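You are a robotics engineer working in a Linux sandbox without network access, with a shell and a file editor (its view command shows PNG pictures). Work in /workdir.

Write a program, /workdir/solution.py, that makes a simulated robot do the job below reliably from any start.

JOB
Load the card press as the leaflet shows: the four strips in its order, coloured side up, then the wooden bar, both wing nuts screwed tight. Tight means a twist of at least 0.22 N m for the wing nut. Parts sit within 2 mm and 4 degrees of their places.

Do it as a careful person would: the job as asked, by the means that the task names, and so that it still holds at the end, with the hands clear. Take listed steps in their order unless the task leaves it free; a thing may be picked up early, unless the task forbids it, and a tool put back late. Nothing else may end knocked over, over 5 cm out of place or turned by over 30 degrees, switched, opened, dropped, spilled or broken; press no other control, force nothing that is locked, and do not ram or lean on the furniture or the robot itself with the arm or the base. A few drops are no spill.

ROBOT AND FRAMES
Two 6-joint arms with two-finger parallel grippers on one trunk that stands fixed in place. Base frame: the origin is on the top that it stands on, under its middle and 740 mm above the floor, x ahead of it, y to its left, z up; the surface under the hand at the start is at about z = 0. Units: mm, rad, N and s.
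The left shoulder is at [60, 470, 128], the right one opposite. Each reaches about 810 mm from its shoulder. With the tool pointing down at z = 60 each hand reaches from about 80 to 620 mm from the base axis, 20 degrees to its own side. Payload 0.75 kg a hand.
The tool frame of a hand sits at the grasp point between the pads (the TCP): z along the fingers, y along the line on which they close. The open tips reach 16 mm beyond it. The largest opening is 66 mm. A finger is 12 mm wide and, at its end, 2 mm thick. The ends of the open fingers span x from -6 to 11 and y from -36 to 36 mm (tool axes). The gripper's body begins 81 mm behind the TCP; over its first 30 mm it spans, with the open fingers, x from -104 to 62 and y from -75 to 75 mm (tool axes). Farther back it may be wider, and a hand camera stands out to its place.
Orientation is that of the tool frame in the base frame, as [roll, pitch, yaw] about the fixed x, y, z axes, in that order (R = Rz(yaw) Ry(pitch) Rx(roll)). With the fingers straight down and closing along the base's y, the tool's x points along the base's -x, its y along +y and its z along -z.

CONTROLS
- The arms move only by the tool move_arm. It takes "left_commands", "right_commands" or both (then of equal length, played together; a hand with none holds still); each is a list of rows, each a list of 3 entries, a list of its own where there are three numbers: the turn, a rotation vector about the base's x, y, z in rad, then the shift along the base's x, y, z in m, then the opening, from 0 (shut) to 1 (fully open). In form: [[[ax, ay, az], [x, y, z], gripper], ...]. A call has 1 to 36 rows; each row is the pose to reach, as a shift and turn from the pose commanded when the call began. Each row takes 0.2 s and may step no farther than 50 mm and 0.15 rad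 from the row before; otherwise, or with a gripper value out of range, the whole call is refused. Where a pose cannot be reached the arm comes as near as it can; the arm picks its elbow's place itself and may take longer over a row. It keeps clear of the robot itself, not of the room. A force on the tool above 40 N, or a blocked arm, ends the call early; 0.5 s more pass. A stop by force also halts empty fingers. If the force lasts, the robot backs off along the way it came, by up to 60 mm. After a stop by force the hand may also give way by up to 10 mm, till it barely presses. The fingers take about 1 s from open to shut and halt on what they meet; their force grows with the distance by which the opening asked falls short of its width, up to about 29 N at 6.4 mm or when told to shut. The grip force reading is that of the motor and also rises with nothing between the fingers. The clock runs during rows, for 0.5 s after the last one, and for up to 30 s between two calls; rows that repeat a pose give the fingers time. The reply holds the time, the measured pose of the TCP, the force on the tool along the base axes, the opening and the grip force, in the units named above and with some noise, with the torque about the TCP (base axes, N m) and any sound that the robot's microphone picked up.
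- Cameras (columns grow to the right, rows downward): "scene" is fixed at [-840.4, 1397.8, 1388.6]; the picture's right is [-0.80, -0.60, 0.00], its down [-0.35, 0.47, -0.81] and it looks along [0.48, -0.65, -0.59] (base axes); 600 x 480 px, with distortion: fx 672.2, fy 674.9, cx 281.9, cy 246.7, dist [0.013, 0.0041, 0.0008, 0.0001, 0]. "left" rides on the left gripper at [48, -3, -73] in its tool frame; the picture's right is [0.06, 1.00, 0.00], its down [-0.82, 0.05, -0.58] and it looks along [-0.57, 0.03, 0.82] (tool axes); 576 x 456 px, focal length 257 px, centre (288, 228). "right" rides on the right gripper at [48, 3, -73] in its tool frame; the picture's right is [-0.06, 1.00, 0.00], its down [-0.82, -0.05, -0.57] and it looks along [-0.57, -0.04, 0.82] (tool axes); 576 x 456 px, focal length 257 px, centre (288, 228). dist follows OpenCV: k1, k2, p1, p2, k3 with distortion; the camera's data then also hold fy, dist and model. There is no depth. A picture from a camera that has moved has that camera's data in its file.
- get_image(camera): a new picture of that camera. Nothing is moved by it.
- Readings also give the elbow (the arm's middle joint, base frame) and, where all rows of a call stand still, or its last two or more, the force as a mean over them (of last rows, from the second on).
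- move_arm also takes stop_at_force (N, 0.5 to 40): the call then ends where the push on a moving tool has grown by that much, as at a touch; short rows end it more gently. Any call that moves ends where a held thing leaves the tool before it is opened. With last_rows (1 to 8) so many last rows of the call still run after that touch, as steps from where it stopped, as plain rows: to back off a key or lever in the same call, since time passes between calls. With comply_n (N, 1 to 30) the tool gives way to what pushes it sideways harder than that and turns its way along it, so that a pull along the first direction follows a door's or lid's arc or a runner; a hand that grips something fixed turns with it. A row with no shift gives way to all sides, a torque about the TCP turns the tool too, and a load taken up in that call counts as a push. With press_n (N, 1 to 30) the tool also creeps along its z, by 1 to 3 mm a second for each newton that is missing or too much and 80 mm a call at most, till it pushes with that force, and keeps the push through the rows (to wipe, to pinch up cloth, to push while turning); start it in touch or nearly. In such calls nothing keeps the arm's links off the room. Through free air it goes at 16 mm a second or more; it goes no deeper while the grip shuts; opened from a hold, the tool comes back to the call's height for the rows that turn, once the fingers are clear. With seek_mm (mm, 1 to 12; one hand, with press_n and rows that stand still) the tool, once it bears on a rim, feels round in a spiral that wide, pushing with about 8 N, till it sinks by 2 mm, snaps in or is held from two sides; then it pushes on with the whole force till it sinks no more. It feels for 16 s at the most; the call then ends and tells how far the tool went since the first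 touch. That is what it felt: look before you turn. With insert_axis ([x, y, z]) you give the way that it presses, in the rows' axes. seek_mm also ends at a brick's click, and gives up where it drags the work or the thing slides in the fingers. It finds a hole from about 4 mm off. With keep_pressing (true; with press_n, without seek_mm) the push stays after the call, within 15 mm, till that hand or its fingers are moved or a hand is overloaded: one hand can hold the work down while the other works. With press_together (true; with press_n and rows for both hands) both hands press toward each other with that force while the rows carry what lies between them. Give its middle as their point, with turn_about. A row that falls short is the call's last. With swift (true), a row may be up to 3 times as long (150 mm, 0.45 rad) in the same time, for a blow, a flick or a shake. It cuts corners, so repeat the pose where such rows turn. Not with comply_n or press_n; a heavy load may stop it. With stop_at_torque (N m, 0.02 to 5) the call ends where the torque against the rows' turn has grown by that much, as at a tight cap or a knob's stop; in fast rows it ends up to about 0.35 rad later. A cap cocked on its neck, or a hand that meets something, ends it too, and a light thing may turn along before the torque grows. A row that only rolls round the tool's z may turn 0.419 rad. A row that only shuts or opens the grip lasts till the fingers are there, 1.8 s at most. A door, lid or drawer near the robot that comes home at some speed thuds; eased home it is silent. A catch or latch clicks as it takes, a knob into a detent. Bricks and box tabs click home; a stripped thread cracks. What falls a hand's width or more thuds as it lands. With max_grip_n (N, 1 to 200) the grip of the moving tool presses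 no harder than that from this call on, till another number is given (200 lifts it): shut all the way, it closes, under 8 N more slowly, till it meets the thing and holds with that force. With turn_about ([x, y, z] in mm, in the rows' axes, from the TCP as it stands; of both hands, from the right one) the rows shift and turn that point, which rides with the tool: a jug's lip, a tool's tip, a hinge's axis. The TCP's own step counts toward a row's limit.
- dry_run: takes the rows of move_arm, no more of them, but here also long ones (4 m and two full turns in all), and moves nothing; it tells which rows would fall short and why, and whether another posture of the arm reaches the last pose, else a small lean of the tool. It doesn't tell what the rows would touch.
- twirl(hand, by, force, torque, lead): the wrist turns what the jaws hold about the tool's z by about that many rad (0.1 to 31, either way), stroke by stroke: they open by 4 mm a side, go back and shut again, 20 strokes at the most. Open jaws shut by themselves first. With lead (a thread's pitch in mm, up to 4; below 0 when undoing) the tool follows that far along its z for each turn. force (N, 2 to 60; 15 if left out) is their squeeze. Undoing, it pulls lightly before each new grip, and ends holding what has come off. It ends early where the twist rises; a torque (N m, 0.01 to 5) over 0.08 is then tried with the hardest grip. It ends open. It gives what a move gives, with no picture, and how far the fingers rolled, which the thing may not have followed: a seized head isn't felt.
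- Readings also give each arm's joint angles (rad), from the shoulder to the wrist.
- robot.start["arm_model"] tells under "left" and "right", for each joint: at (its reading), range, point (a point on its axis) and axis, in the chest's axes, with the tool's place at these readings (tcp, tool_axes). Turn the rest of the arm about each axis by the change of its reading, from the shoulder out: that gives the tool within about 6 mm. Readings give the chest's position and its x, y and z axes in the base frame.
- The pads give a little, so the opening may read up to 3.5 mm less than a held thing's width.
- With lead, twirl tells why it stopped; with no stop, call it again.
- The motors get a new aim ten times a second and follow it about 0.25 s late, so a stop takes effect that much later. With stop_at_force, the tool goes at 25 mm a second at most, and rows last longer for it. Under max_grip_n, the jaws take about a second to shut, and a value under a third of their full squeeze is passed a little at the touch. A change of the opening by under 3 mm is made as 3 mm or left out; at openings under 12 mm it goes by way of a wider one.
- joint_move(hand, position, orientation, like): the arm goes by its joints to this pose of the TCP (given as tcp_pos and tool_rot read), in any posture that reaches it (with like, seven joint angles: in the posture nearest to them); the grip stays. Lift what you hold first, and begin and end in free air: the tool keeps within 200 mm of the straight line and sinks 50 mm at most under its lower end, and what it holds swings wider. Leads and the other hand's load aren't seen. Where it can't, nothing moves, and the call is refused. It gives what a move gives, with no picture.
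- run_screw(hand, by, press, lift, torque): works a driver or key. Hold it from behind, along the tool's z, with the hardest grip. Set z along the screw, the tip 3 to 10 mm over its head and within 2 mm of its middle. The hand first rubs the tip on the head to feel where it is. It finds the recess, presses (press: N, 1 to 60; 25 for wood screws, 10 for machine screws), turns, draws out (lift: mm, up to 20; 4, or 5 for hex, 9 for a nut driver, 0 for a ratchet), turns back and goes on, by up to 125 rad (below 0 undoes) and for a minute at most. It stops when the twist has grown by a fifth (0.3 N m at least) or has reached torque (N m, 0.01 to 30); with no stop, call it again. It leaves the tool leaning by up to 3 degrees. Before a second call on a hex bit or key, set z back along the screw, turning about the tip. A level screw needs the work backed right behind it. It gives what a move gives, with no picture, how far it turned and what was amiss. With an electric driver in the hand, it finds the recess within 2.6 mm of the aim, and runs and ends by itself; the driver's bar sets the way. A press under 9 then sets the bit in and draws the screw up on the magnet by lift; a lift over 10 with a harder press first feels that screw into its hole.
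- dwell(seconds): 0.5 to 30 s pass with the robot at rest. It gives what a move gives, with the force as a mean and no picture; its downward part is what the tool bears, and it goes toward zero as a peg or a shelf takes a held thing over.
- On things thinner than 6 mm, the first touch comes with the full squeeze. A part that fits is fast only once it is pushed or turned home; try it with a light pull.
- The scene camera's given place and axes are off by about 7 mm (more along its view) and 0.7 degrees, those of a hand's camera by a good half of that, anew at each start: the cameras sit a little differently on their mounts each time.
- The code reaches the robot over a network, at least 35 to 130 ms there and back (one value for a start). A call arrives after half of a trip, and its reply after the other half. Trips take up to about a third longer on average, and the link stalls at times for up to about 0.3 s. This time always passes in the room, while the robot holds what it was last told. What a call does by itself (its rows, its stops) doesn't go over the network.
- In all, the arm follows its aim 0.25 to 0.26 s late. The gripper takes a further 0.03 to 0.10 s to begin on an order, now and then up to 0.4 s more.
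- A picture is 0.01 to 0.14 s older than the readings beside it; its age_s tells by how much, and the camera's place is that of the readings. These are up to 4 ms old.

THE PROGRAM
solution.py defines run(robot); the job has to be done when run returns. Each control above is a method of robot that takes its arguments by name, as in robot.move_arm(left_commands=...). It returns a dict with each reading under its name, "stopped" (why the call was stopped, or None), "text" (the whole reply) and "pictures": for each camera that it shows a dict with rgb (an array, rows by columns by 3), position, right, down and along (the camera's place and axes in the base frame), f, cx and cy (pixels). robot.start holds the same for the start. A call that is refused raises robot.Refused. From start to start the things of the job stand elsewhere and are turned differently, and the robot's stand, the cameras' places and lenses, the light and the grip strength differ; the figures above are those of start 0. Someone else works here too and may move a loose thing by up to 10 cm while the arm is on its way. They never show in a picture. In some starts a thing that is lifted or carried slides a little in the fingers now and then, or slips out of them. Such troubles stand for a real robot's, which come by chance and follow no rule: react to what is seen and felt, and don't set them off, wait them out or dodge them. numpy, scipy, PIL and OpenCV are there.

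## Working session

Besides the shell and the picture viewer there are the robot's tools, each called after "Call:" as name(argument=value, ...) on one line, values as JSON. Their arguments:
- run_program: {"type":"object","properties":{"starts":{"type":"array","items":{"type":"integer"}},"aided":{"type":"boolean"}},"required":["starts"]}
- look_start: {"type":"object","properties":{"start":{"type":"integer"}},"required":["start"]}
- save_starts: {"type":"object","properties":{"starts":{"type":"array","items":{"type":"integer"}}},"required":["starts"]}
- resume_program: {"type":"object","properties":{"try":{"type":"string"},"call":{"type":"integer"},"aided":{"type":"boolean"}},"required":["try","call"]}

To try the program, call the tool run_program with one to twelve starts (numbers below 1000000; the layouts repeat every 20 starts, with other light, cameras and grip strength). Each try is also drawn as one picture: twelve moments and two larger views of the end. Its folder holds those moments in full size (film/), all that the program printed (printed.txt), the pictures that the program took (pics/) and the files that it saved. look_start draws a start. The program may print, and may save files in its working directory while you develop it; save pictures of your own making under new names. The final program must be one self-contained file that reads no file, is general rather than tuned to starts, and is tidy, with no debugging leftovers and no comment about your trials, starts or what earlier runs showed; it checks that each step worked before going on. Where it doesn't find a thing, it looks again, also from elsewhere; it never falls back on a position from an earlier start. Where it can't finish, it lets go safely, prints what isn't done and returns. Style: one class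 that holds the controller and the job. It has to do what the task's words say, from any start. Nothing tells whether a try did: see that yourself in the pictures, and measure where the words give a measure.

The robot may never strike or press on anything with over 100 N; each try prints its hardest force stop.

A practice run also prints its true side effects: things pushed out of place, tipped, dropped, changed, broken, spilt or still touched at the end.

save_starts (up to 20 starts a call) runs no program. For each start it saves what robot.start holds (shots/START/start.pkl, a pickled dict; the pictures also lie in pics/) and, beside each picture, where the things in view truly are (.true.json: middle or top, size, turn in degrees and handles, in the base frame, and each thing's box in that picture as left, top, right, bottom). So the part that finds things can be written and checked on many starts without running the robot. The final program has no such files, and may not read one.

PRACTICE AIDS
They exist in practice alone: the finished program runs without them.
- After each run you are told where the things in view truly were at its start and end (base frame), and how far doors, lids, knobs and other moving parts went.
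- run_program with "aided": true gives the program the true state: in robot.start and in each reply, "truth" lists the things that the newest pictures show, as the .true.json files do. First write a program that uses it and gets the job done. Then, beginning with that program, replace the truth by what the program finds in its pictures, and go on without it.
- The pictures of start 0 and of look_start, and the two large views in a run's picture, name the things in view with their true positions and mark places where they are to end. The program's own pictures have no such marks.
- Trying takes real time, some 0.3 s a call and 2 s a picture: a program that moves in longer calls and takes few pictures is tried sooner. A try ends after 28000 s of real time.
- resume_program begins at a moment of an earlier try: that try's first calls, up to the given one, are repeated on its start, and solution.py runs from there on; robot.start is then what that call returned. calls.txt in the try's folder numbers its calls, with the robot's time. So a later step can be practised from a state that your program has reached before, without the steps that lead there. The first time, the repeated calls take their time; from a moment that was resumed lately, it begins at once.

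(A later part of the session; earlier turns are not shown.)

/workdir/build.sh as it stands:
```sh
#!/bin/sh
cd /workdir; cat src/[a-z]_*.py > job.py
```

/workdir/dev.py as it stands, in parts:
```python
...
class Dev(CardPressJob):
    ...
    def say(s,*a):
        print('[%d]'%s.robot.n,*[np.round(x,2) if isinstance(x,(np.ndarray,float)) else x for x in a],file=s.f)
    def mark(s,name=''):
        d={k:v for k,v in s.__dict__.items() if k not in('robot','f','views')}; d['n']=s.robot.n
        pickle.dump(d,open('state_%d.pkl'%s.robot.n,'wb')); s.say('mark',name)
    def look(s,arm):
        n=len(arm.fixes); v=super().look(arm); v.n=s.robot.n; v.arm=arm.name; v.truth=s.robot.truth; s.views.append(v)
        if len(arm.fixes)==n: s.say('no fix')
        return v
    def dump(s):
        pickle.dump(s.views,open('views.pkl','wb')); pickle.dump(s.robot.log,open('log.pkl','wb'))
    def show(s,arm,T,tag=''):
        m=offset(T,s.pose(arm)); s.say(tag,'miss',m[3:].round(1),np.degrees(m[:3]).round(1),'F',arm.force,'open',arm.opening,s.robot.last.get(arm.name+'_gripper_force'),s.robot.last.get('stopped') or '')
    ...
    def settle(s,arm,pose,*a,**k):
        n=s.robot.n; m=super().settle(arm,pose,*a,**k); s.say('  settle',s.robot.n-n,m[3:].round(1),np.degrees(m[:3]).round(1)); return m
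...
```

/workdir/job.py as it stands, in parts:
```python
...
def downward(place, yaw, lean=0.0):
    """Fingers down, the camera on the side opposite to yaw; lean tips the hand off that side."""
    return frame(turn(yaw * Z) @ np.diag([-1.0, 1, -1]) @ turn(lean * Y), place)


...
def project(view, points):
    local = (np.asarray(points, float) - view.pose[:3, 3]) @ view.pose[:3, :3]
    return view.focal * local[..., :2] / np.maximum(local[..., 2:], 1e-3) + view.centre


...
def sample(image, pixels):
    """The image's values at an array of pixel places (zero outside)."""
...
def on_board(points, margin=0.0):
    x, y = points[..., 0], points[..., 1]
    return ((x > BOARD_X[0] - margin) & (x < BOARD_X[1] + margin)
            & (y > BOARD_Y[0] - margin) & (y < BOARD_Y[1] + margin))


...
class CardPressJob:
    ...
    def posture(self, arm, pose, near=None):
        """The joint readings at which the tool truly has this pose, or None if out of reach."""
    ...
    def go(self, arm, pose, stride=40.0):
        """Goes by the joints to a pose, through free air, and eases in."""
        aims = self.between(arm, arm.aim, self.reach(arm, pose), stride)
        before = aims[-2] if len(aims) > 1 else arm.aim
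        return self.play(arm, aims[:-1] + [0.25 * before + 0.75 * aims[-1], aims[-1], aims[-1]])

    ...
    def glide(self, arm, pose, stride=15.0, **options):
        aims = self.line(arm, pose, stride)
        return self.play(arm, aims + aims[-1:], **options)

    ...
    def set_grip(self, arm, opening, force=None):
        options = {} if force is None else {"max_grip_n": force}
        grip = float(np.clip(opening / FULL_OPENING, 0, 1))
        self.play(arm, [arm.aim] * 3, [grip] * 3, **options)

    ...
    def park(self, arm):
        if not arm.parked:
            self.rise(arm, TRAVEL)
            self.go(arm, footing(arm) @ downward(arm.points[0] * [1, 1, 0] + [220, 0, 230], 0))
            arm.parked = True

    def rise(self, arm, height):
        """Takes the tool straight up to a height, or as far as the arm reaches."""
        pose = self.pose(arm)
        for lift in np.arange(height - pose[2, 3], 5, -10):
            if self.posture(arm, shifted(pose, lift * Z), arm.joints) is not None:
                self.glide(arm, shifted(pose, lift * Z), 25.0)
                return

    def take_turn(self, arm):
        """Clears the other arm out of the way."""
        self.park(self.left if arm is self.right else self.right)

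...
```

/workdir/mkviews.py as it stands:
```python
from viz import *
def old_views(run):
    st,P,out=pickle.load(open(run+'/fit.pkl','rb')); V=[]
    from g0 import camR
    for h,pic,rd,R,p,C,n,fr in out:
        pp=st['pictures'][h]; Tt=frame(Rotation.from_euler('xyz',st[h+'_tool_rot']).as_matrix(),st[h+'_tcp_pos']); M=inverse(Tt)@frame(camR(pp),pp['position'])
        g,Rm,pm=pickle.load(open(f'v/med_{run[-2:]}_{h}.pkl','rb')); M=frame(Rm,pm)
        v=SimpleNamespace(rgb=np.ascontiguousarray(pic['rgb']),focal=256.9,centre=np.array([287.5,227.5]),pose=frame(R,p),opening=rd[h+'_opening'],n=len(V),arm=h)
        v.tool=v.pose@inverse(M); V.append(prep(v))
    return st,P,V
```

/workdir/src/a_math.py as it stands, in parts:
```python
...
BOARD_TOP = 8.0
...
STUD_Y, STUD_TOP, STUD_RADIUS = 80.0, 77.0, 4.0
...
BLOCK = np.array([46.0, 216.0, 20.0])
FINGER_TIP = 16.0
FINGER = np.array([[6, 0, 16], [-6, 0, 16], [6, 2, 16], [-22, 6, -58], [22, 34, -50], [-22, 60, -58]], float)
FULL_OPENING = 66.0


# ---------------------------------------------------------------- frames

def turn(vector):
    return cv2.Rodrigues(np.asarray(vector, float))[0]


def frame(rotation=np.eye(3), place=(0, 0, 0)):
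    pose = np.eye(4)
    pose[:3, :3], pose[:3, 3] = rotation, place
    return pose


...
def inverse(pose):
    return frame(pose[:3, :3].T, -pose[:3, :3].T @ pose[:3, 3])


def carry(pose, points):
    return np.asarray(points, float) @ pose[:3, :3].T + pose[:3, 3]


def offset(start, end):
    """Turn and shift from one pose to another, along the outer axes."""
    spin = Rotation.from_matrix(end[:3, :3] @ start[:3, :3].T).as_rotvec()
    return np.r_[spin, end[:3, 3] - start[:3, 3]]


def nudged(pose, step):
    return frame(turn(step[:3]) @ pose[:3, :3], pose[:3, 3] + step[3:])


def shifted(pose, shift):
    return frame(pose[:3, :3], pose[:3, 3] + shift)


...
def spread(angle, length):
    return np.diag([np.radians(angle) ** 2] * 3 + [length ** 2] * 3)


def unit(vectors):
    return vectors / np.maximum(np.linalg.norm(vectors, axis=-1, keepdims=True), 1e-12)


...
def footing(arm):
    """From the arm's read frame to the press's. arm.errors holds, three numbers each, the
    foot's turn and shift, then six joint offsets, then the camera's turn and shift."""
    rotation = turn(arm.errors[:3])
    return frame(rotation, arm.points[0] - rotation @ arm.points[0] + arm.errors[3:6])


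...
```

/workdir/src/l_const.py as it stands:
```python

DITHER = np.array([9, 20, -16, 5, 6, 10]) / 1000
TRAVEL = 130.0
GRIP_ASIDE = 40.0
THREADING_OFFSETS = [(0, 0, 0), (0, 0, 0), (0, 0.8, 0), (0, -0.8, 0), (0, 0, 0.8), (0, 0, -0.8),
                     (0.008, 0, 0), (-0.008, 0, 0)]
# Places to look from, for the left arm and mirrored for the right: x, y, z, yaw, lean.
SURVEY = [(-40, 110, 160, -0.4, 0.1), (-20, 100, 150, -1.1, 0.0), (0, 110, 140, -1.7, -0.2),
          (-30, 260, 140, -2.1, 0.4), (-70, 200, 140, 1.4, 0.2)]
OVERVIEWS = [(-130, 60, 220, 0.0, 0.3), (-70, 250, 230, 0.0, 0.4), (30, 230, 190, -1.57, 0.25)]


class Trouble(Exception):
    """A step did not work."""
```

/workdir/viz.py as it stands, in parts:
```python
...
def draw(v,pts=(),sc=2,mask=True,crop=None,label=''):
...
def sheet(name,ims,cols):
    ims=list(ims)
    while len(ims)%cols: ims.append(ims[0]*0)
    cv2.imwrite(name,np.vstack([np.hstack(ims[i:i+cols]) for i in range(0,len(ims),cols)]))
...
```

```bash
cd /workdir; cat > src/f_nut.py <<'EOF'

def nut_solids():
    """The corners of a wing nut's boss and wings: x along the span, z up the bore from the base."""
    ring = BOSS_RADIUS * np.exp(2j * np.pi * np.arange(20) / 20)
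    boss = np.array([[spot.real, spot.imag, z] for spot in ring for z in (0, BOSS_HEIGHT)])
    wing = np.array([[x, y, z] for x, z in WING for y in (-1.5, 1.5)])
    return [boss, wing, wing * [-1, 1, 1]]


def ground_under(points):
    return BOARD_TOP * on_board(points)


def resting_nut(spot, yaw, tilt, roll):
    """A nut with its middle over a spot, its bore tipped toward yaw, let down till it touches."""
    rotation = turn((yaw + np.pi / 2) * Z) @ turn(tilt * X) @ turn(roll * Z)
    place = np.r_[spot[:2], 0] - rotation @ NUT_MIDDLE
    corners = carry(frame(rotation, place), np.concatenate(nut_solids()))
    return frame(rotation, place + (ground_under(corners) - corners[:, 2]).max() * Z)


def nut_silhouette(view, pose, solids, spacing):
    """Points on a nut's silhouette, their pixels and the silhouette's outward normals there."""
    hulls, pieces = [], []
    for solid in solids:
        corners = carry(pose, solid)
        pixels = project(view, corners)
        order = cv2.convexHull(pixels.astype(np.float32), returnPoints=False)[:, 0]
        corners, pixels = corners[order], pixels[order]
        sides = np.roll(pixels, -1, 0) - pixels
        normals = unit(sides[:, ::-1] * [1, -1])
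        ends = np.r_[0, np.cumsum(np.linalg.norm(sides, axis=1))]
        marks = np.arange(spacing / 2, ends[-1], spacing)
        side = np.searchsorted(ends, marks) - 1
        share = ((marks - ends[side]) / np.diff(ends)[side])[:, None]
        hulls.append((normals, (normals * pixels).sum(1)))
        pieces.append(np.c_[corners[side] + share * (np.roll(corners, -1, 0) - corners)[side],
                            pixels[side] + share * sides[side], normals[side]])
    for own, piece in enumerate(pieces):
        free = [(piece[:, 3:5] @ normals.T - limits).max(1) > 0
                for other, (normals, limits) in enumerate(hulls) if other != own]
        pieces[own] = piece[np.all(free, 0)]
    rim = np.concatenate(pieces)
    return rim[:, :3], rim[:, 3:5], rim[:, 5:]


def edge_maps(view, slack):
    """For twelve directions, how clear an edge with that normal is near each pixel."""
    tones = cv2.GaussianBlur(np.log(cv2.medianBlur(view.rgb, 3).astype(np.float32) + 30), (0, 0), 0.9)
    gx, gy = (cv2.Sobel(tones, -1, *order, scale=1 / 8) for order in ((1, 0), (0, 1)))
    xx, xy, yy = (gx * gx).sum(2), (gx * gy).sum(2), (gy * gy).sum(2)
    size, normal = np.sqrt(xx + yy), np.arctan2(2 * xy, xx - yy)
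    clarity = size ** 2 / (size ** 2 + 0.06 ** 2) * (view.fingers == 0)
    kernel = cv2.getStructuringElement(cv2.MORPH_ELLIPSE, (2 * slack + 1, 2 * slack + 1))
    maps = [clarity * np.exp(2.5 * (np.cos(normal - angle) - 1)) for angle in np.arange(12) * np.pi / 6]
    return np.array([cv2.dilate(layer.astype(np.float32), kernel) for layer in maps])


def edge_support(maps, pixels, normals):
    """The mean clarity of the edges under a silhouette; pixels may have leading axes."""
    layers = np.round(np.arctan2(normals[:, 1], normals[:, 0]) / np.pi * 12).astype(int) % 12
    spots = np.clip(np.round(pixels).astype(int), 0, np.array(maps.shape[:0:-1]) - 1)
    return maps[layers, spots[..., 1], spots[..., 0]].mean(-1)


def nut_guesses(views, spot, radius, count):
    """The likeliest resting poses of a nut near a spot, with their scores."""
    solids = nut_solids()
    shifts = np.mgrid[-radius:radius + 0.1:1.5, -radius:radius + 0.1:1.5, 0:1].reshape(3, -1).T
    middle = np.r_[spot[:2], BOARD_TOP + 6]
    scales = [view.focal / np.linalg.norm(middle - view.pose[:3, 3]) for view in views]
    maps = [edge_maps(view, int(scale > 1.1)) for view, scale in zip(views, scales)]
    moves = [(project(view, middle + shifts) - project(view, middle))[:, None] for view in views]
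    guesses = []
    for tilt, roll in NUT_ATTITUDES:
        for yaw in np.radians(np.arange(0, 360 if tilt else 180, 10)):
            pose = resting_nut(spot, yaw, np.radians(tilt), np.radians(roll))
            scores = 0
            for view, layers, move, scale in zip(views, maps, moves, scales):
                _, pixels, normals = nut_silhouette(view, pose, solids, 2 * scale)
                scores = scores + edge_support(layers, pixels + move, normals) / len(views)
            guesses.append((scores.max(), shifted(pose, shifts[scores.argmax()])))
    return sorted(guesses, key=lambda guess: -guess[0])[:count]


def refine_nut(views, maps, start):
    """Draws a nut's silhouettes onto the pictures' edges. Returns a score and the pose."""
    solids, pose, prior = nut_solids(), start @ frame(place=NUT_MIDDLE), np.linalg.inv(spread(8, 2))
    start, solids = pose, [solid - NUT_MIDDLE for solid in solids]
    for reach in (4, 4, 3, 3, 2, 2, 1.5):
        normal, pull, scores = prior.copy(), -prior @ offset(start, pose), []
        steps = np.arange(-reach, reach + 0.1, 0.5)
        for view, layers in zip(views, maps):
            points, pixels, normals = nut_silhouette(view, pose, solids, 2.0)
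            scores.append(edge_support(layers, pixels, normals))
            track = pixels[:, None] + steps[:, None] * normals[:, None]
            across = normals[:, None]
            change = np.linalg.norm(sample(view.tones, track + across) - sample(view.tones, track - across), axis=2)
            likely = change / (change + 0.3) * np.exp(-0.5 * (steps / reach / 1.5) ** 2)
            miss, peak = steps[likely.argmax(1)], likely.max(1)
            weights = peak ** 2 / (1 + (2 * miss / reach) ** 2) * (sample(view.fingers, pixels) == 0)
            slope = np.stack([((project(view, points + 0.1 * axis) - pixels) * normals).sum(1) / 0.1
                              for axis in np.eye(3)], 1)
            slope = np.c_[np.cross(points - pose[:3, 3], slope), slope]
            normal += slope.T @ (slope * weights[:, None])
            pull += slope.T @ (weights * miss)
        pose = nudged(pose, np.linalg.solve(normal, pull))
    return np.mean(scores), pose @ frame(place=-NUT_MIDDLE)


def fit_nut(views, spot, radius=7.5):
    """The score and pose of the nut that near pictures show at about a spot."""
    maps = [edge_maps(view, 0) for view in views]
    return max((refine_nut(views, maps, pose) for _, pose in nut_guesses(views, spot, radius, 12)),
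               key=lambda fit: fit[0])

EOF
python - <<'EOF'
s=open('/workdir/src/a_math.py').read()
s=s.replace("FINGER_TIP = 16.0\n","""BOSS_RADIUS, BOSS_HEIGHT = 8.0, 9.0
WING = [(7.8, 1.8), (16, 5.2), (20.3, 13.5), (20, 15), (18.3, 19), (16, 19.8), (12.2, 18.3), (7, 9)]
NUT_MIDDLE = np.array([0, 0, 10.0])
# Ways in which a nut comes to rest: the bore's tilt and the roll about it, in degrees.
NUT_ATTITUDES = [(0, 0), (90, 0), (90, 20), (90, -20), (106, 25), (106, -25), (122, 0), (136, 0)]
FINGER_TIP = 16.0
""",1)
open('/workdir/src/a_math.py','w').write(s)
s=open('/workdir/viz.py').read()
s+='''
def nutfmt(T):
    ax=T[:3,2]; up=T[:3,:3].T@Z
    return '%s yaw %.0f tilt %.0f roll %.0f span %.0f'%(carry(T,NUT_MIDDLE).round(1),np.degrees(np.arctan2(ax[1],ax[0])),np.degrees(np.arccos(ax[2])),np.degrees(np.arctan(up[0]/(up[1]+1e-9))),np.degrees(np.arctan2(T[1,0],T[0,0])))
def nutdraw(v,T,sc=4,w=100,label=''):
    c=project(v,carry(T,NUT_MIDDLE)); return draw(v,[nut_silhouette(v,T,nut_solids(),3)[0]],sc,False,(c[0]-w/2,c[1]-w/2,w,w),label)
'''
open('/workdir/viz.py','w').write(s)
EOF
./build.sh; python - <<'EOF'
from mkviews import *
import time
ims=[]
for run in ['runs/005_start12','runs/005_start17','runs/005_start3']:
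    st,P,V=old_views(run); log=pickle.load(open(run+'/log.pkl','rb'))[1]
    W=V[-6:]; N=[t for t in log[-1][4] if t['name']=='wing nut']; N=min(N,key=lambda t:np.linalg.norm(t['centre']-P-W[-1].tool[:3,3])); print(N,N['centre']-P)
    for sel in ([0,3,4],[1,2],[0],[5]):
        t=time.time(); sc,T=fit_nut([W[k] for k in sel],N['centre']-P+[2,-3,0]); print('  ',sel,round(sc,2),nutfmt(T),round(time.time()-t,1))
        if len(sel)==3: ims+=[nutdraw(v,T,2.5,120) for v in W]
sheet('v/m.png',ims,6)
EOF
```

```text
{'name': 'wing nut', 'centre': [196.0, -138.0, 16.0], 'size': [41.0, 16.0, 20.0], 'yaw': -71.0, 'tilt': 90, 'foot_top_z': [8.0, 24.0]} [-143. -133.   16.]
   [0, 3, 4] 0.78 [-142.6 -132.6   17.2] yaw -160 tilt 89 roll 4 span -70 1.4
   [1, 2] 0.79 [-142.7 -132.7   16.9] yaw -161 tilt 89 roll 0 span -71 0.9
   [0] 0.79 [-142.6 -132.4   18.1] yaw -160 tilt 90 roll 9 span -70 0.4
   [5] 0.83 [-142.6 -132.9   16.7] yaw -161 tilt 89 roll 1 span -71 0.4
{'name': 'wing nut', 'centre': [199.0, -163.0, 16.0], 'size': [41.0, 16.0, 20.0], 'yaw': -84.0, 'tilt': 90, 'foot_top_z': [8.0, 24.0]} [-140. -258.   16.]
   [0, 3, 4] 0.82 [-139.6 -257.4   17.4] yaw -174 tilt 90 roll 5 span -84 1.2
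   [1, 2] 0.81 [-139.5 -257.5   16.4] yaw -174 tilt 88 roll 2 span -84 0.8
   [0] 0.82 [-139.5 -257.8   17.7] yaw -174 tilt 91 roll -12 span -84 0.4
   [5] 0.83 [-139.7 -257.6   16.5] yaw -174 tilt 89 roll 0 span -84 0.4
{'name': 'wing nut', 'centre': [186.0, -166.0, 16.0], 'size': [41.0, 16.0, 20.0], 'yaw': 160.0, 'tilt': 90, 'foot_top_z': [8.0, 24.0]} [-153. -161.   16.]
   [0, 3, 4] 0.78 [-153.4 -161.6   18.9] yaw 70 tilt 91 roll 9 span 160 1.2
   [1, 2] 0.81 [-153.6 -161.5   17.4] yaw 70 tilt 88 roll 1 span 160 0.8
   [0] 0.82 [-153.4 -161.5   18.5] yaw 70 tilt 87 roll 7 span 160 0.4
   [5] 0.73 [-153.1 -162.3   18.7] yaw 70 tilt 90 roll -5 span 160 0.4
```

View /workdir/v/m.png

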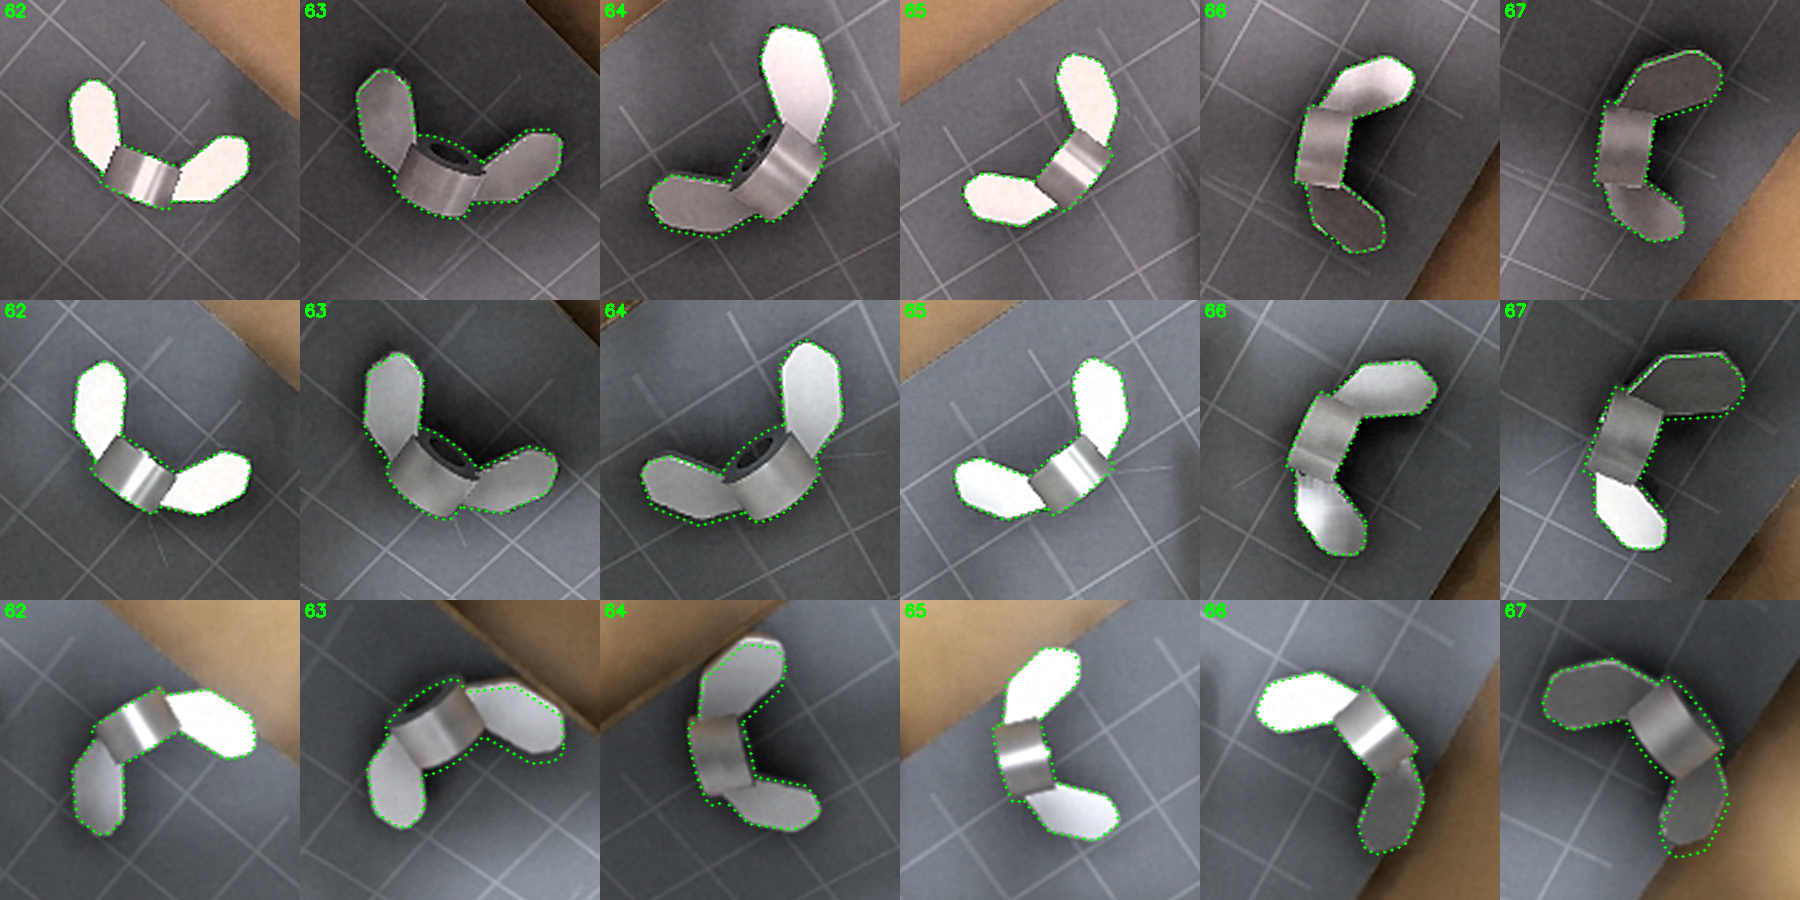

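```bash
cd /workdir; cat > solution.py <<'EOF'
import sys; sys.path.insert(0,'/workdir')
from dev import *
def run(robot):
    j=Dev(robot,'/workdir/runs/010_start12/state_191.pkl')
    try:
        L,R=j.left,j.right
        j.set_grip(R,9)
        j.go(R,downward([-60,-150,150],0))
        j.go(L,downward([-60,120,190],-np.pi/2,-0.6)); j.look(L)
        j.go(R,downward([-60,-150,150],np.pi/2)); j.look(L)
        j.go(R,downward([-60,-150,150],-np.pi/2+0.3)); j.look(L)
        j.set_grip(R,66); j.look(L)
        j.park(R)
        j.go(L,downward([-100,250,200],-2.3,-0.6)); j.look(L)
        j.go(L,downward([-300,330,200],-1.7,-0.6)); j.look(L)
        j.robot.get_image(camera='scene')
        r=j.robot.dry_run(left_commands=[[[0,0,0],[0,-0.05*k,0],1] for k in range(1,8)]); j.say(r.keys(),r['text'])
    finally: j.dump()
EOF
```

```text
(no output)
```

Call:
resume_program(try="010_start12", call=191, aided=true)

```text
start 12: the program ran to its end; ended at 433 s after 17 calls; force stops 0; side effects: none; picture: runs/011_start12/film.png
truly, at the start (base frame, mm): card strip middle [324.0, -245.0, 20.0], turned -90.0 degrees; card strip middle [414.0, 235.0, 20.0], turned -90.0 degrees; card strip middle [324.0, 235.0, 20.0], turned -90.0 degrees; card strip middle [414.0, -245.0, 20.0], turned -90.0 degrees; press bar middle [158.0, 207.0, 16.0], turned 29.0 degrees; wing nut middle [196.0, -138.0, 16.0], turned -71.0 degrees; wing nut middle [249.0, -331.0, 16.0], turned 150.0 degrees; card press middle [339.0, -5.0, 43.0], turned -90.0 degrees; press board middle [319.0, -5.0, 9.0], turned -90.0 degrees; leaflet middle [589.0, -17.0, 133.0], turned -91.0 degrees
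truly, at the end (base frame, mm): card strip middle [339.0, -5.0, 37.0], turned -90.0 degrees; card strip middle [339.0, -4.0, 40.0], turned -90.0 degrees; card strip middle [340.0, -4.0, 43.0], turned -90.0 degrees; card strip middle [339.0, -4.0, 46.0], turned -90.0 degrees; press bar middle [339.0, -4.0, 57.0], turned 90.0 degrees; wing nut middle [197.0, -140.0, 16.0], turned -70.0 degrees; wing nut middle [251.0, -332.0, 16.0], turned 150.0 degrees
```

```bash
cd /workdir; cat runs/011_start12/dev.txt; python - <<'EOF'
from viz import *
V=pickle.load(open('runs/011_start12/views.pkl','rb'))
pole=np.array([[-339,5,z] for z in range(0,600,50)])
ims=[]
for v in V:
    v.rgb=(255*(v.rgb/255.)**0.6).astype(np.uint8); ims.append(draw(v,[pole],1,False))
sheet('v/m.png',ims,3)
EOF
```

```text
[208] dict_keys(['stopped', 'text', 'every row is in reach', 'truth', 'pictures']) every row is in reach
```

View /workdir/v/m.png

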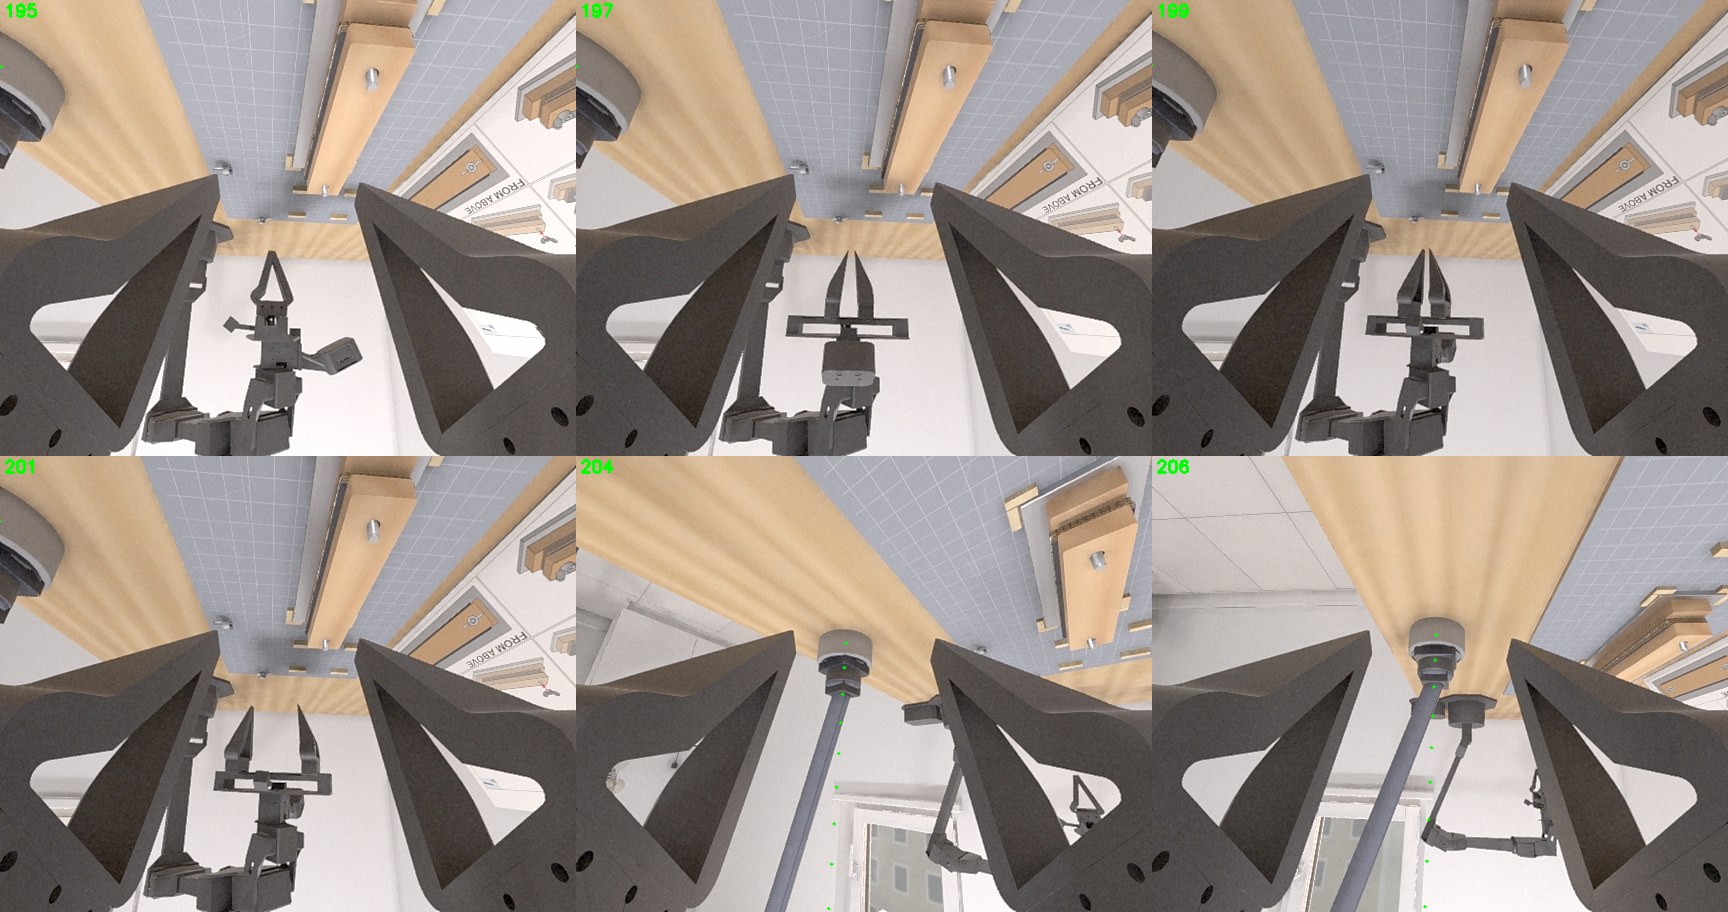

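```bash
cd /workdir; python - <<'EOF'
s=open('/workdir/src/f_nut.py').read()
s=s.replace('''            pull += slope.T @ (weights * miss)
        pose = nudged(pose, np.linalg.solve(normal, pull))
''','''            pull += slope.T @ (weights * miss)
        if resting:
            corners = carry(pose, np.concatenate(solids))
            gaps = corners[:, 2] - ground_under(corners)
            slope = np.r_[np.cross(corners[gaps.argmin()] - pose[:3, 3], Z), Z]
            normal += 30 * np.outer(slope, slope)
            pull -= 30 * slope * gaps.min()
        pose = nudged(pose, np.linalg.solve(normal, pull))
''').replace("def refine_nut(views, maps, start):","def refine_nut(views, maps, start, resting=True):")
open('/workdir/src/f_nut.py','w').write(s)
s=open('/workdir/src/a_math.py').read()
s=s.replace("FULL_OPENING = 66.0\n","""FULL_OPENING = 66.0
# The outer corners of the gripper: its rail, its camera, its motor and the wrist.
HAND = np.array([(x, side * y, z) for side in (-1, 1) for x, y, z in (
    (12, 75, -81), (-12, 75, -81), (0, 75, -105), (62, 22, -75), (-104, 30, -105), (-100, 30, -150),
    (0, 25, -45), (0, 40, -200))], float)
""")
open('/workdir/src/a_math.py','w').write(s)
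EOF
cat > src/o_nut.py <<'EOF'
    # ------------------------------------------------------------ wing nuts

    def headroom(self, pose):
        """How far the gripper's body stays from the press, the pole and the arms' feet."""
        points = carry(pose, HAND)
        outside = np.abs(carry(inverse(self.press), points)) - [50, 125, STUD_TOP + 22]
        gaps = [np.linalg.norm(np.maximum(outside, 0), axis=1)]
        for arm in self.arms:
            read = carry(inverse(footing(arm)), points)
            gaps.append(np.hypot(*(read - arm.points[0])[:, :2].T) - 60)
            gaps.append(np.hypot(*read[:, :2].T) - 50)
        return np.min(gaps)

    def awkwardness(self, arm, poses):
        """A cost of going to all these poses; infinite where one is out of reach."""
        cost = 0.0
        for pose in poses:
            joints = self.posture(arm, pose)
            if joints is None:
                return np.inf
            cost += (8 * max(0, 0.95 - joints[2]) + 4 * max(0, 0.7 - joints[4]) + 0.1 * joints[5] ** 2
                     + max(0, 45 - self.headroom(pose)) ** 2 / 200)
        return cost

    def bearing(self, arm, spot):
        way = spot - carry(footing(arm), arm.points[0])
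        return np.arctan2(way[1], way[0])

    def inspect_nut(self, arm, spot):
        """The score and pose of a nut near a spot, from two near pictures."""
        self.take_turn(arm)
        self.rise(arm, TRAVEL)
        views, place = [], np.r_[spot[:2], 62]
        for lean, aside in ((0.4, -0.5), (-0.1, 0.5)):
            poses = [downward(place, self.bearing(arm, spot) + aside + swing, lean + back)
                     for back in (0, -0.3) for swing in (0, -0.8, 0.8, -1.6, 1.6)]
            pose = min(poses, key=lambda pose: self.awkwardness(arm, [pose]) + 0.1 * np.abs(
                offset(poses[0], pose)).sum())
            if not views:
                self.go(arm, shifted(pose, (TRAVEL - 62) * Z))
            self.go(arm, pose)
            views.append(self.look(arm))
        return fit_nut(views, spot)

    def boss_grips(self, nut):
        """The two tool poses that take a lying nut by the faces of its boss, from above."""
        up = np.sign(nut[2, 1]) * nut[:3, 1]
        tips = carry(nut, BOSS_HEIGHT / 2 * Z) + BOSS_GRIP * up
        return [frame(np.c_[np.cross(side * nut[:3, 2], -up), side * nut[:3, 2], -up], tips + FINGER_TIP * up)
                for side in (1, -1)]

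    def standing_pose(self, spot, heading, side):
        """The tool's pose when the held nut's base meets the board with its far edge, at a spot."""
        ahead = np.array([np.cos(heading), np.sin(heading), 0])
        along = ahead * np.sin(TIPPING) - Z * np.cos(TIPPING)
        bore = ahead * np.cos(TIPPING) + Z * np.sin(TIPPING)
        edge = np.r_[spot[:2], BOARD_TOP] + BOSS_RADIUS * ahead
        place = edge + BOSS_HEIGHT / 2 * bore - (BOSS_RADIUS + BOSS_GRIP + FINGER_TIP) * along
        return frame(np.c_[np.cross(side * bore, along), side * bore, along], place)

EOF
sed -i 's/^GRIP_ASIDE = 40.0/GRIP_ASIDE = 40.0\nBOSS_GRIP = 0.5\nTIPPING = np.radians(54)/' src/l_const.py
./build.sh
cat > solution.py <<'EOF'
import sys; sys.path.insert(0,'/workdir')
from dev import *
from viz import nutfmt
def run(robot):
    j=Dev(robot,'/workdir/runs/010_start12/state_191.pkl')
    try:
        L,a=j.left,j.right
        tr=lambda:j.say([(t['centre'],t['yaw'],t['tilt'],t['foot_top_z']) for t in j.robot.truth if t['name']=='wing nut'])
        sc,N=j.inspect_nut(a,np.array([-141,-136,16.])); j.say(sc,nutfmt(N)); tr()
        plans=[]
        for side,G in zip((1,-1),j.boss_grips(N)):
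            for h in np.radians(np.arange(-180,180,15)):
                S=j.standing_pose(np.array([-110,-220,0]),h,side)
                plans.append((j.awkwardness(a,[G,S]),side,h,G,S))
        plans.sort(key=lambda p:p[0])
        for p in plans[:6]: j.say(p[0],p[1],np.degrees(p[2]),j.posture(a,p[3]),j.posture(a,p[4]))
        _,side,h,G,S=plans[0]
        back=lambda T,d:T@frame(place=-d*Z)
        j.go(a,back(G,45)); j.set_grip(a,22); j.settle(a,back(G,14),1.0,3); j.look(a)
        j.settle(a,G,0.8,4); j.look(a); tr(); j.mark()
        j.set_grip(a,0,15); j.show(a,G,'grip'); j.look(a); tr()
        j.rise(a,90); j.look(a); tr()
        j.go(a,shifted(S,50*Z)); j.look(a); tr(); j.mark()
        j.go(L,downward([-140,-20,130],-np.pi/2,-0.3)); j.look(L); tr()
        j.settle(a,shifted(S,8*Z),1,2); j.settle(a,S,1,2); j.show(a,S,'down'); j.look(a); j.look(L); tr(); j.mark()
        j.set_grip(a,17,200); j.show(a,S,'open'); j.look(a); j.look(L); tr()
        ahead=np.array([np.cos(h),np.sin(h),0])
        j.glide(a,shifted(S,-22*ahead+3*Z),2); j.look(a); j.look(L); tr()
        j.rise(a,90); j.look(a); tr(); j.park(L); j.mark()
    finally: j.dump()
EOF
```

```text
(no output)
```

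Call:
resume_program(try="010_start12", call=191, aided=true)

```text
start 12: the program ran to its end; ended at 471 s after 39 calls; force stops 1, the hardest at 50 N; side effects: none; picture: runs/012_start12/film.png
truly, at the start (base frame, mm): card strip middle [324.0, -245.0, 20.0], turned -90.0 degrees; card strip middle [414.0, 235.0, 20.0], turned -90.0 degrees; card strip middle [324.0, 235.0, 20.0], turned -90.0 degrees; card strip middle [414.0, -245.0, 20.0], turned -90.0 degrees; press bar middle [158.0, 207.0, 16.0], turned 29.0 degrees; wing nut middle [196.0, -138.0, 16.0], turned -71.0 degrees; wing nut middle [249.0, -331.0, 16.0], turned 150.0 degrees; card press middle [339.0, -5.0, 43.0], turned -90.0 degrees; press board middle [319.0, -5.0, 9.0], turned -90.0 degrees; leaflet middle [589.0, -17.0, 133.0], turned -91.0 degrees
truly, at the end (base frame, mm): card strip middle [339.0, -5.0, 37.0], turned -90.0 degrees; card strip middle [339.0, -4.0, 40.0], turned -90.0 degrees; card strip middle [340.0, -4.0, 43.0], turned -90.0 degrees; card strip middle [339.0, -4.0, 46.0], turned -90.0 degrees; press bar middle [340.0, -4.0, 57.0], turned 90.0 degrees; wing nut middle [216.0, -214.0, 14.0], turned -135.0 degrees; wing nut middle [251.0, -332.0, 16.0], turned 150.0 degrees; press board middle [319.0, -5.0, 9.0], turned -90.0 degrees; card press middle [339.0, -5.0, 43.0], turned -90.0 degrees; leaflet middle [589.0, -17.0, 133.0], turned -91.0 degrees
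```

```bash
cd /workdir; cat runs/012_start12/dev.txt; python - <<'EOF'
from viz import *
V=pickle.load(open('runs/012_start12/views.pkl','rb'))
sheet('v/m.png',[draw(v,[],1.5,False,(160,80,256,220)) for v in V],4)
EOF
```

```text
[196] 0.8016754 [-141.9 -135.    16.2] yaw -160 tilt 89 roll -18 span -71
[196] [([197.0, -140.0, 16.0], -70.0, 90, [2.0, 29.0]), ([251.0, -332.0, 16.0], 150.0, 90, [2.0, 29.0])]
[196] 5.21 1 135.0 [ 1.04  0.11  2.19  0.37  0.66 -1.17] [ 0.42  0.31  2.27  0.91  1.17 -1.03]
[196] 5.21 1 120.0 [ 1.04  0.11  2.19  0.37  0.66 -1.17] [ 0.38  0.22  2.43  1.11  1.04 -1.04]
[196] 5.21 1 150.0 [ 1.04  0.11  2.19  0.37  0.66 -1.17] [ 0.48  0.39  2.11  0.75  1.31 -1.05]
[196] 5.22 1 105.0 [ 1.04  0.11  2.19  0.37  0.66 -1.17] [ 0.38  0.13  2.59  1.36  0.91 -1.08]
[196] 5.24 1 90.0 [ 1.04  0.11  2.19  0.37  0.66 -1.17] [ 0.44  0.05  2.74  1.72  0.79 -1.17]
[196] 5.35 1 75.0 [ 1.04  0.11  2.19  0.37  0.66 -1.17] [ 0.61 -0.02  2.86  2.23  0.68 -1.31]
[201]   settle 3 [ 0.5 -0.6  0.9] [-0.1  0.2  0. ]
[206]   settle 4 [-0.2  0.7  0.2] [-0.1 -0.   0.3]
[207] [([197.0, -140.0, 16.0], -70.0, 90, [2.0, 29.0]), ([251.0, -332.0, 16.0], 150.0, 90, [2.0, 29.0])]
[207] mark 
[208] grip miss [-0.3 -0.2 -0. ] [ 0.2  0.1 -0.1] F [0.7 1.7 0.1] open 8.8 22.7 
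[209] [([198.0, -143.0, 16.0], -71.0, 88, [2.0, 31.0]), ([251.0, -332.0, 16.0], 150.0, 90, [2.0, 29.0])]
[211] [([195.0, -146.0, 69.0], -71.0, 87, [55.0, 84.0]), ([251.0, -332.0, 16.0], 150.0, 90, [2.0, 29.0])]
[213] [([226.0, -221.0, 74.0], -136.0, 36, [60.0, 87.0]), ([251.0, -332.0, 16.0], 150.0, 90, [2.0, 29.0])]
[213] mark 
[215] [([226.0, -221.0, 74.0], -136.0, 36, [60.0, 87.0]), ([251.0, -332.0, 16.0], 150.0, 90, [2.0, 29.0])]
[217]   settle 2 [-1.5  0.2 -2.3] [-0.1 -0.1  0.4]
[219] STOPPED stopped in row 2 (right hand): the force on the tool passed its limit at 50 N (the readings are from after the stop); the commanded pose is now the measured one
[219]   settle 2 [ -1.5   0.4 -10.4] [-0.5  0.2  0.3]
[219] down miss [ 1.5 -0.4 10.4] [ 0.5 -0.2 -0.3] F [ 0.2 -1.   6.5] open 8.8 23.0 stopped in row 2 (right hand): the force on the tool passed its limit at 50 N (the readings are from after the stop); the commanded pose is now the measured one
[221] [([225.0, -223.0, 32.0], -136.0, 36, [19.0, 45.0]), ([251.0, -332.0, 16.0], 150.0, 90, [2.0, 29.0])]
[221] mark 
[222] open miss [ 1.4 -0.3 10.4] [ 0.5 -0.2 -0.3] F [-0.3  0.   3. ] open 16.8 0.1 
[224] [([216.0, -214.0, 14.0], -135.0, 120, [2.0, 26.0]), ([251.0, -332.0, 16.0], 150.0, 90, [2.0, 29.0])]
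[227] [([216.0, -214.0, 14.0], -135.0, 120, [2.0, 26.0]), ([251.0, -332.0, 16.0], 150.0, 90, [2.0, 29.0])]
[229] [([216.0, -214.0, 14.0], -135.0, 120, [2.0, 26.0]), ([251.0, -332.0, 16.0], 150.0, 90, [2.0, 29.0])]
[230] mark 
```

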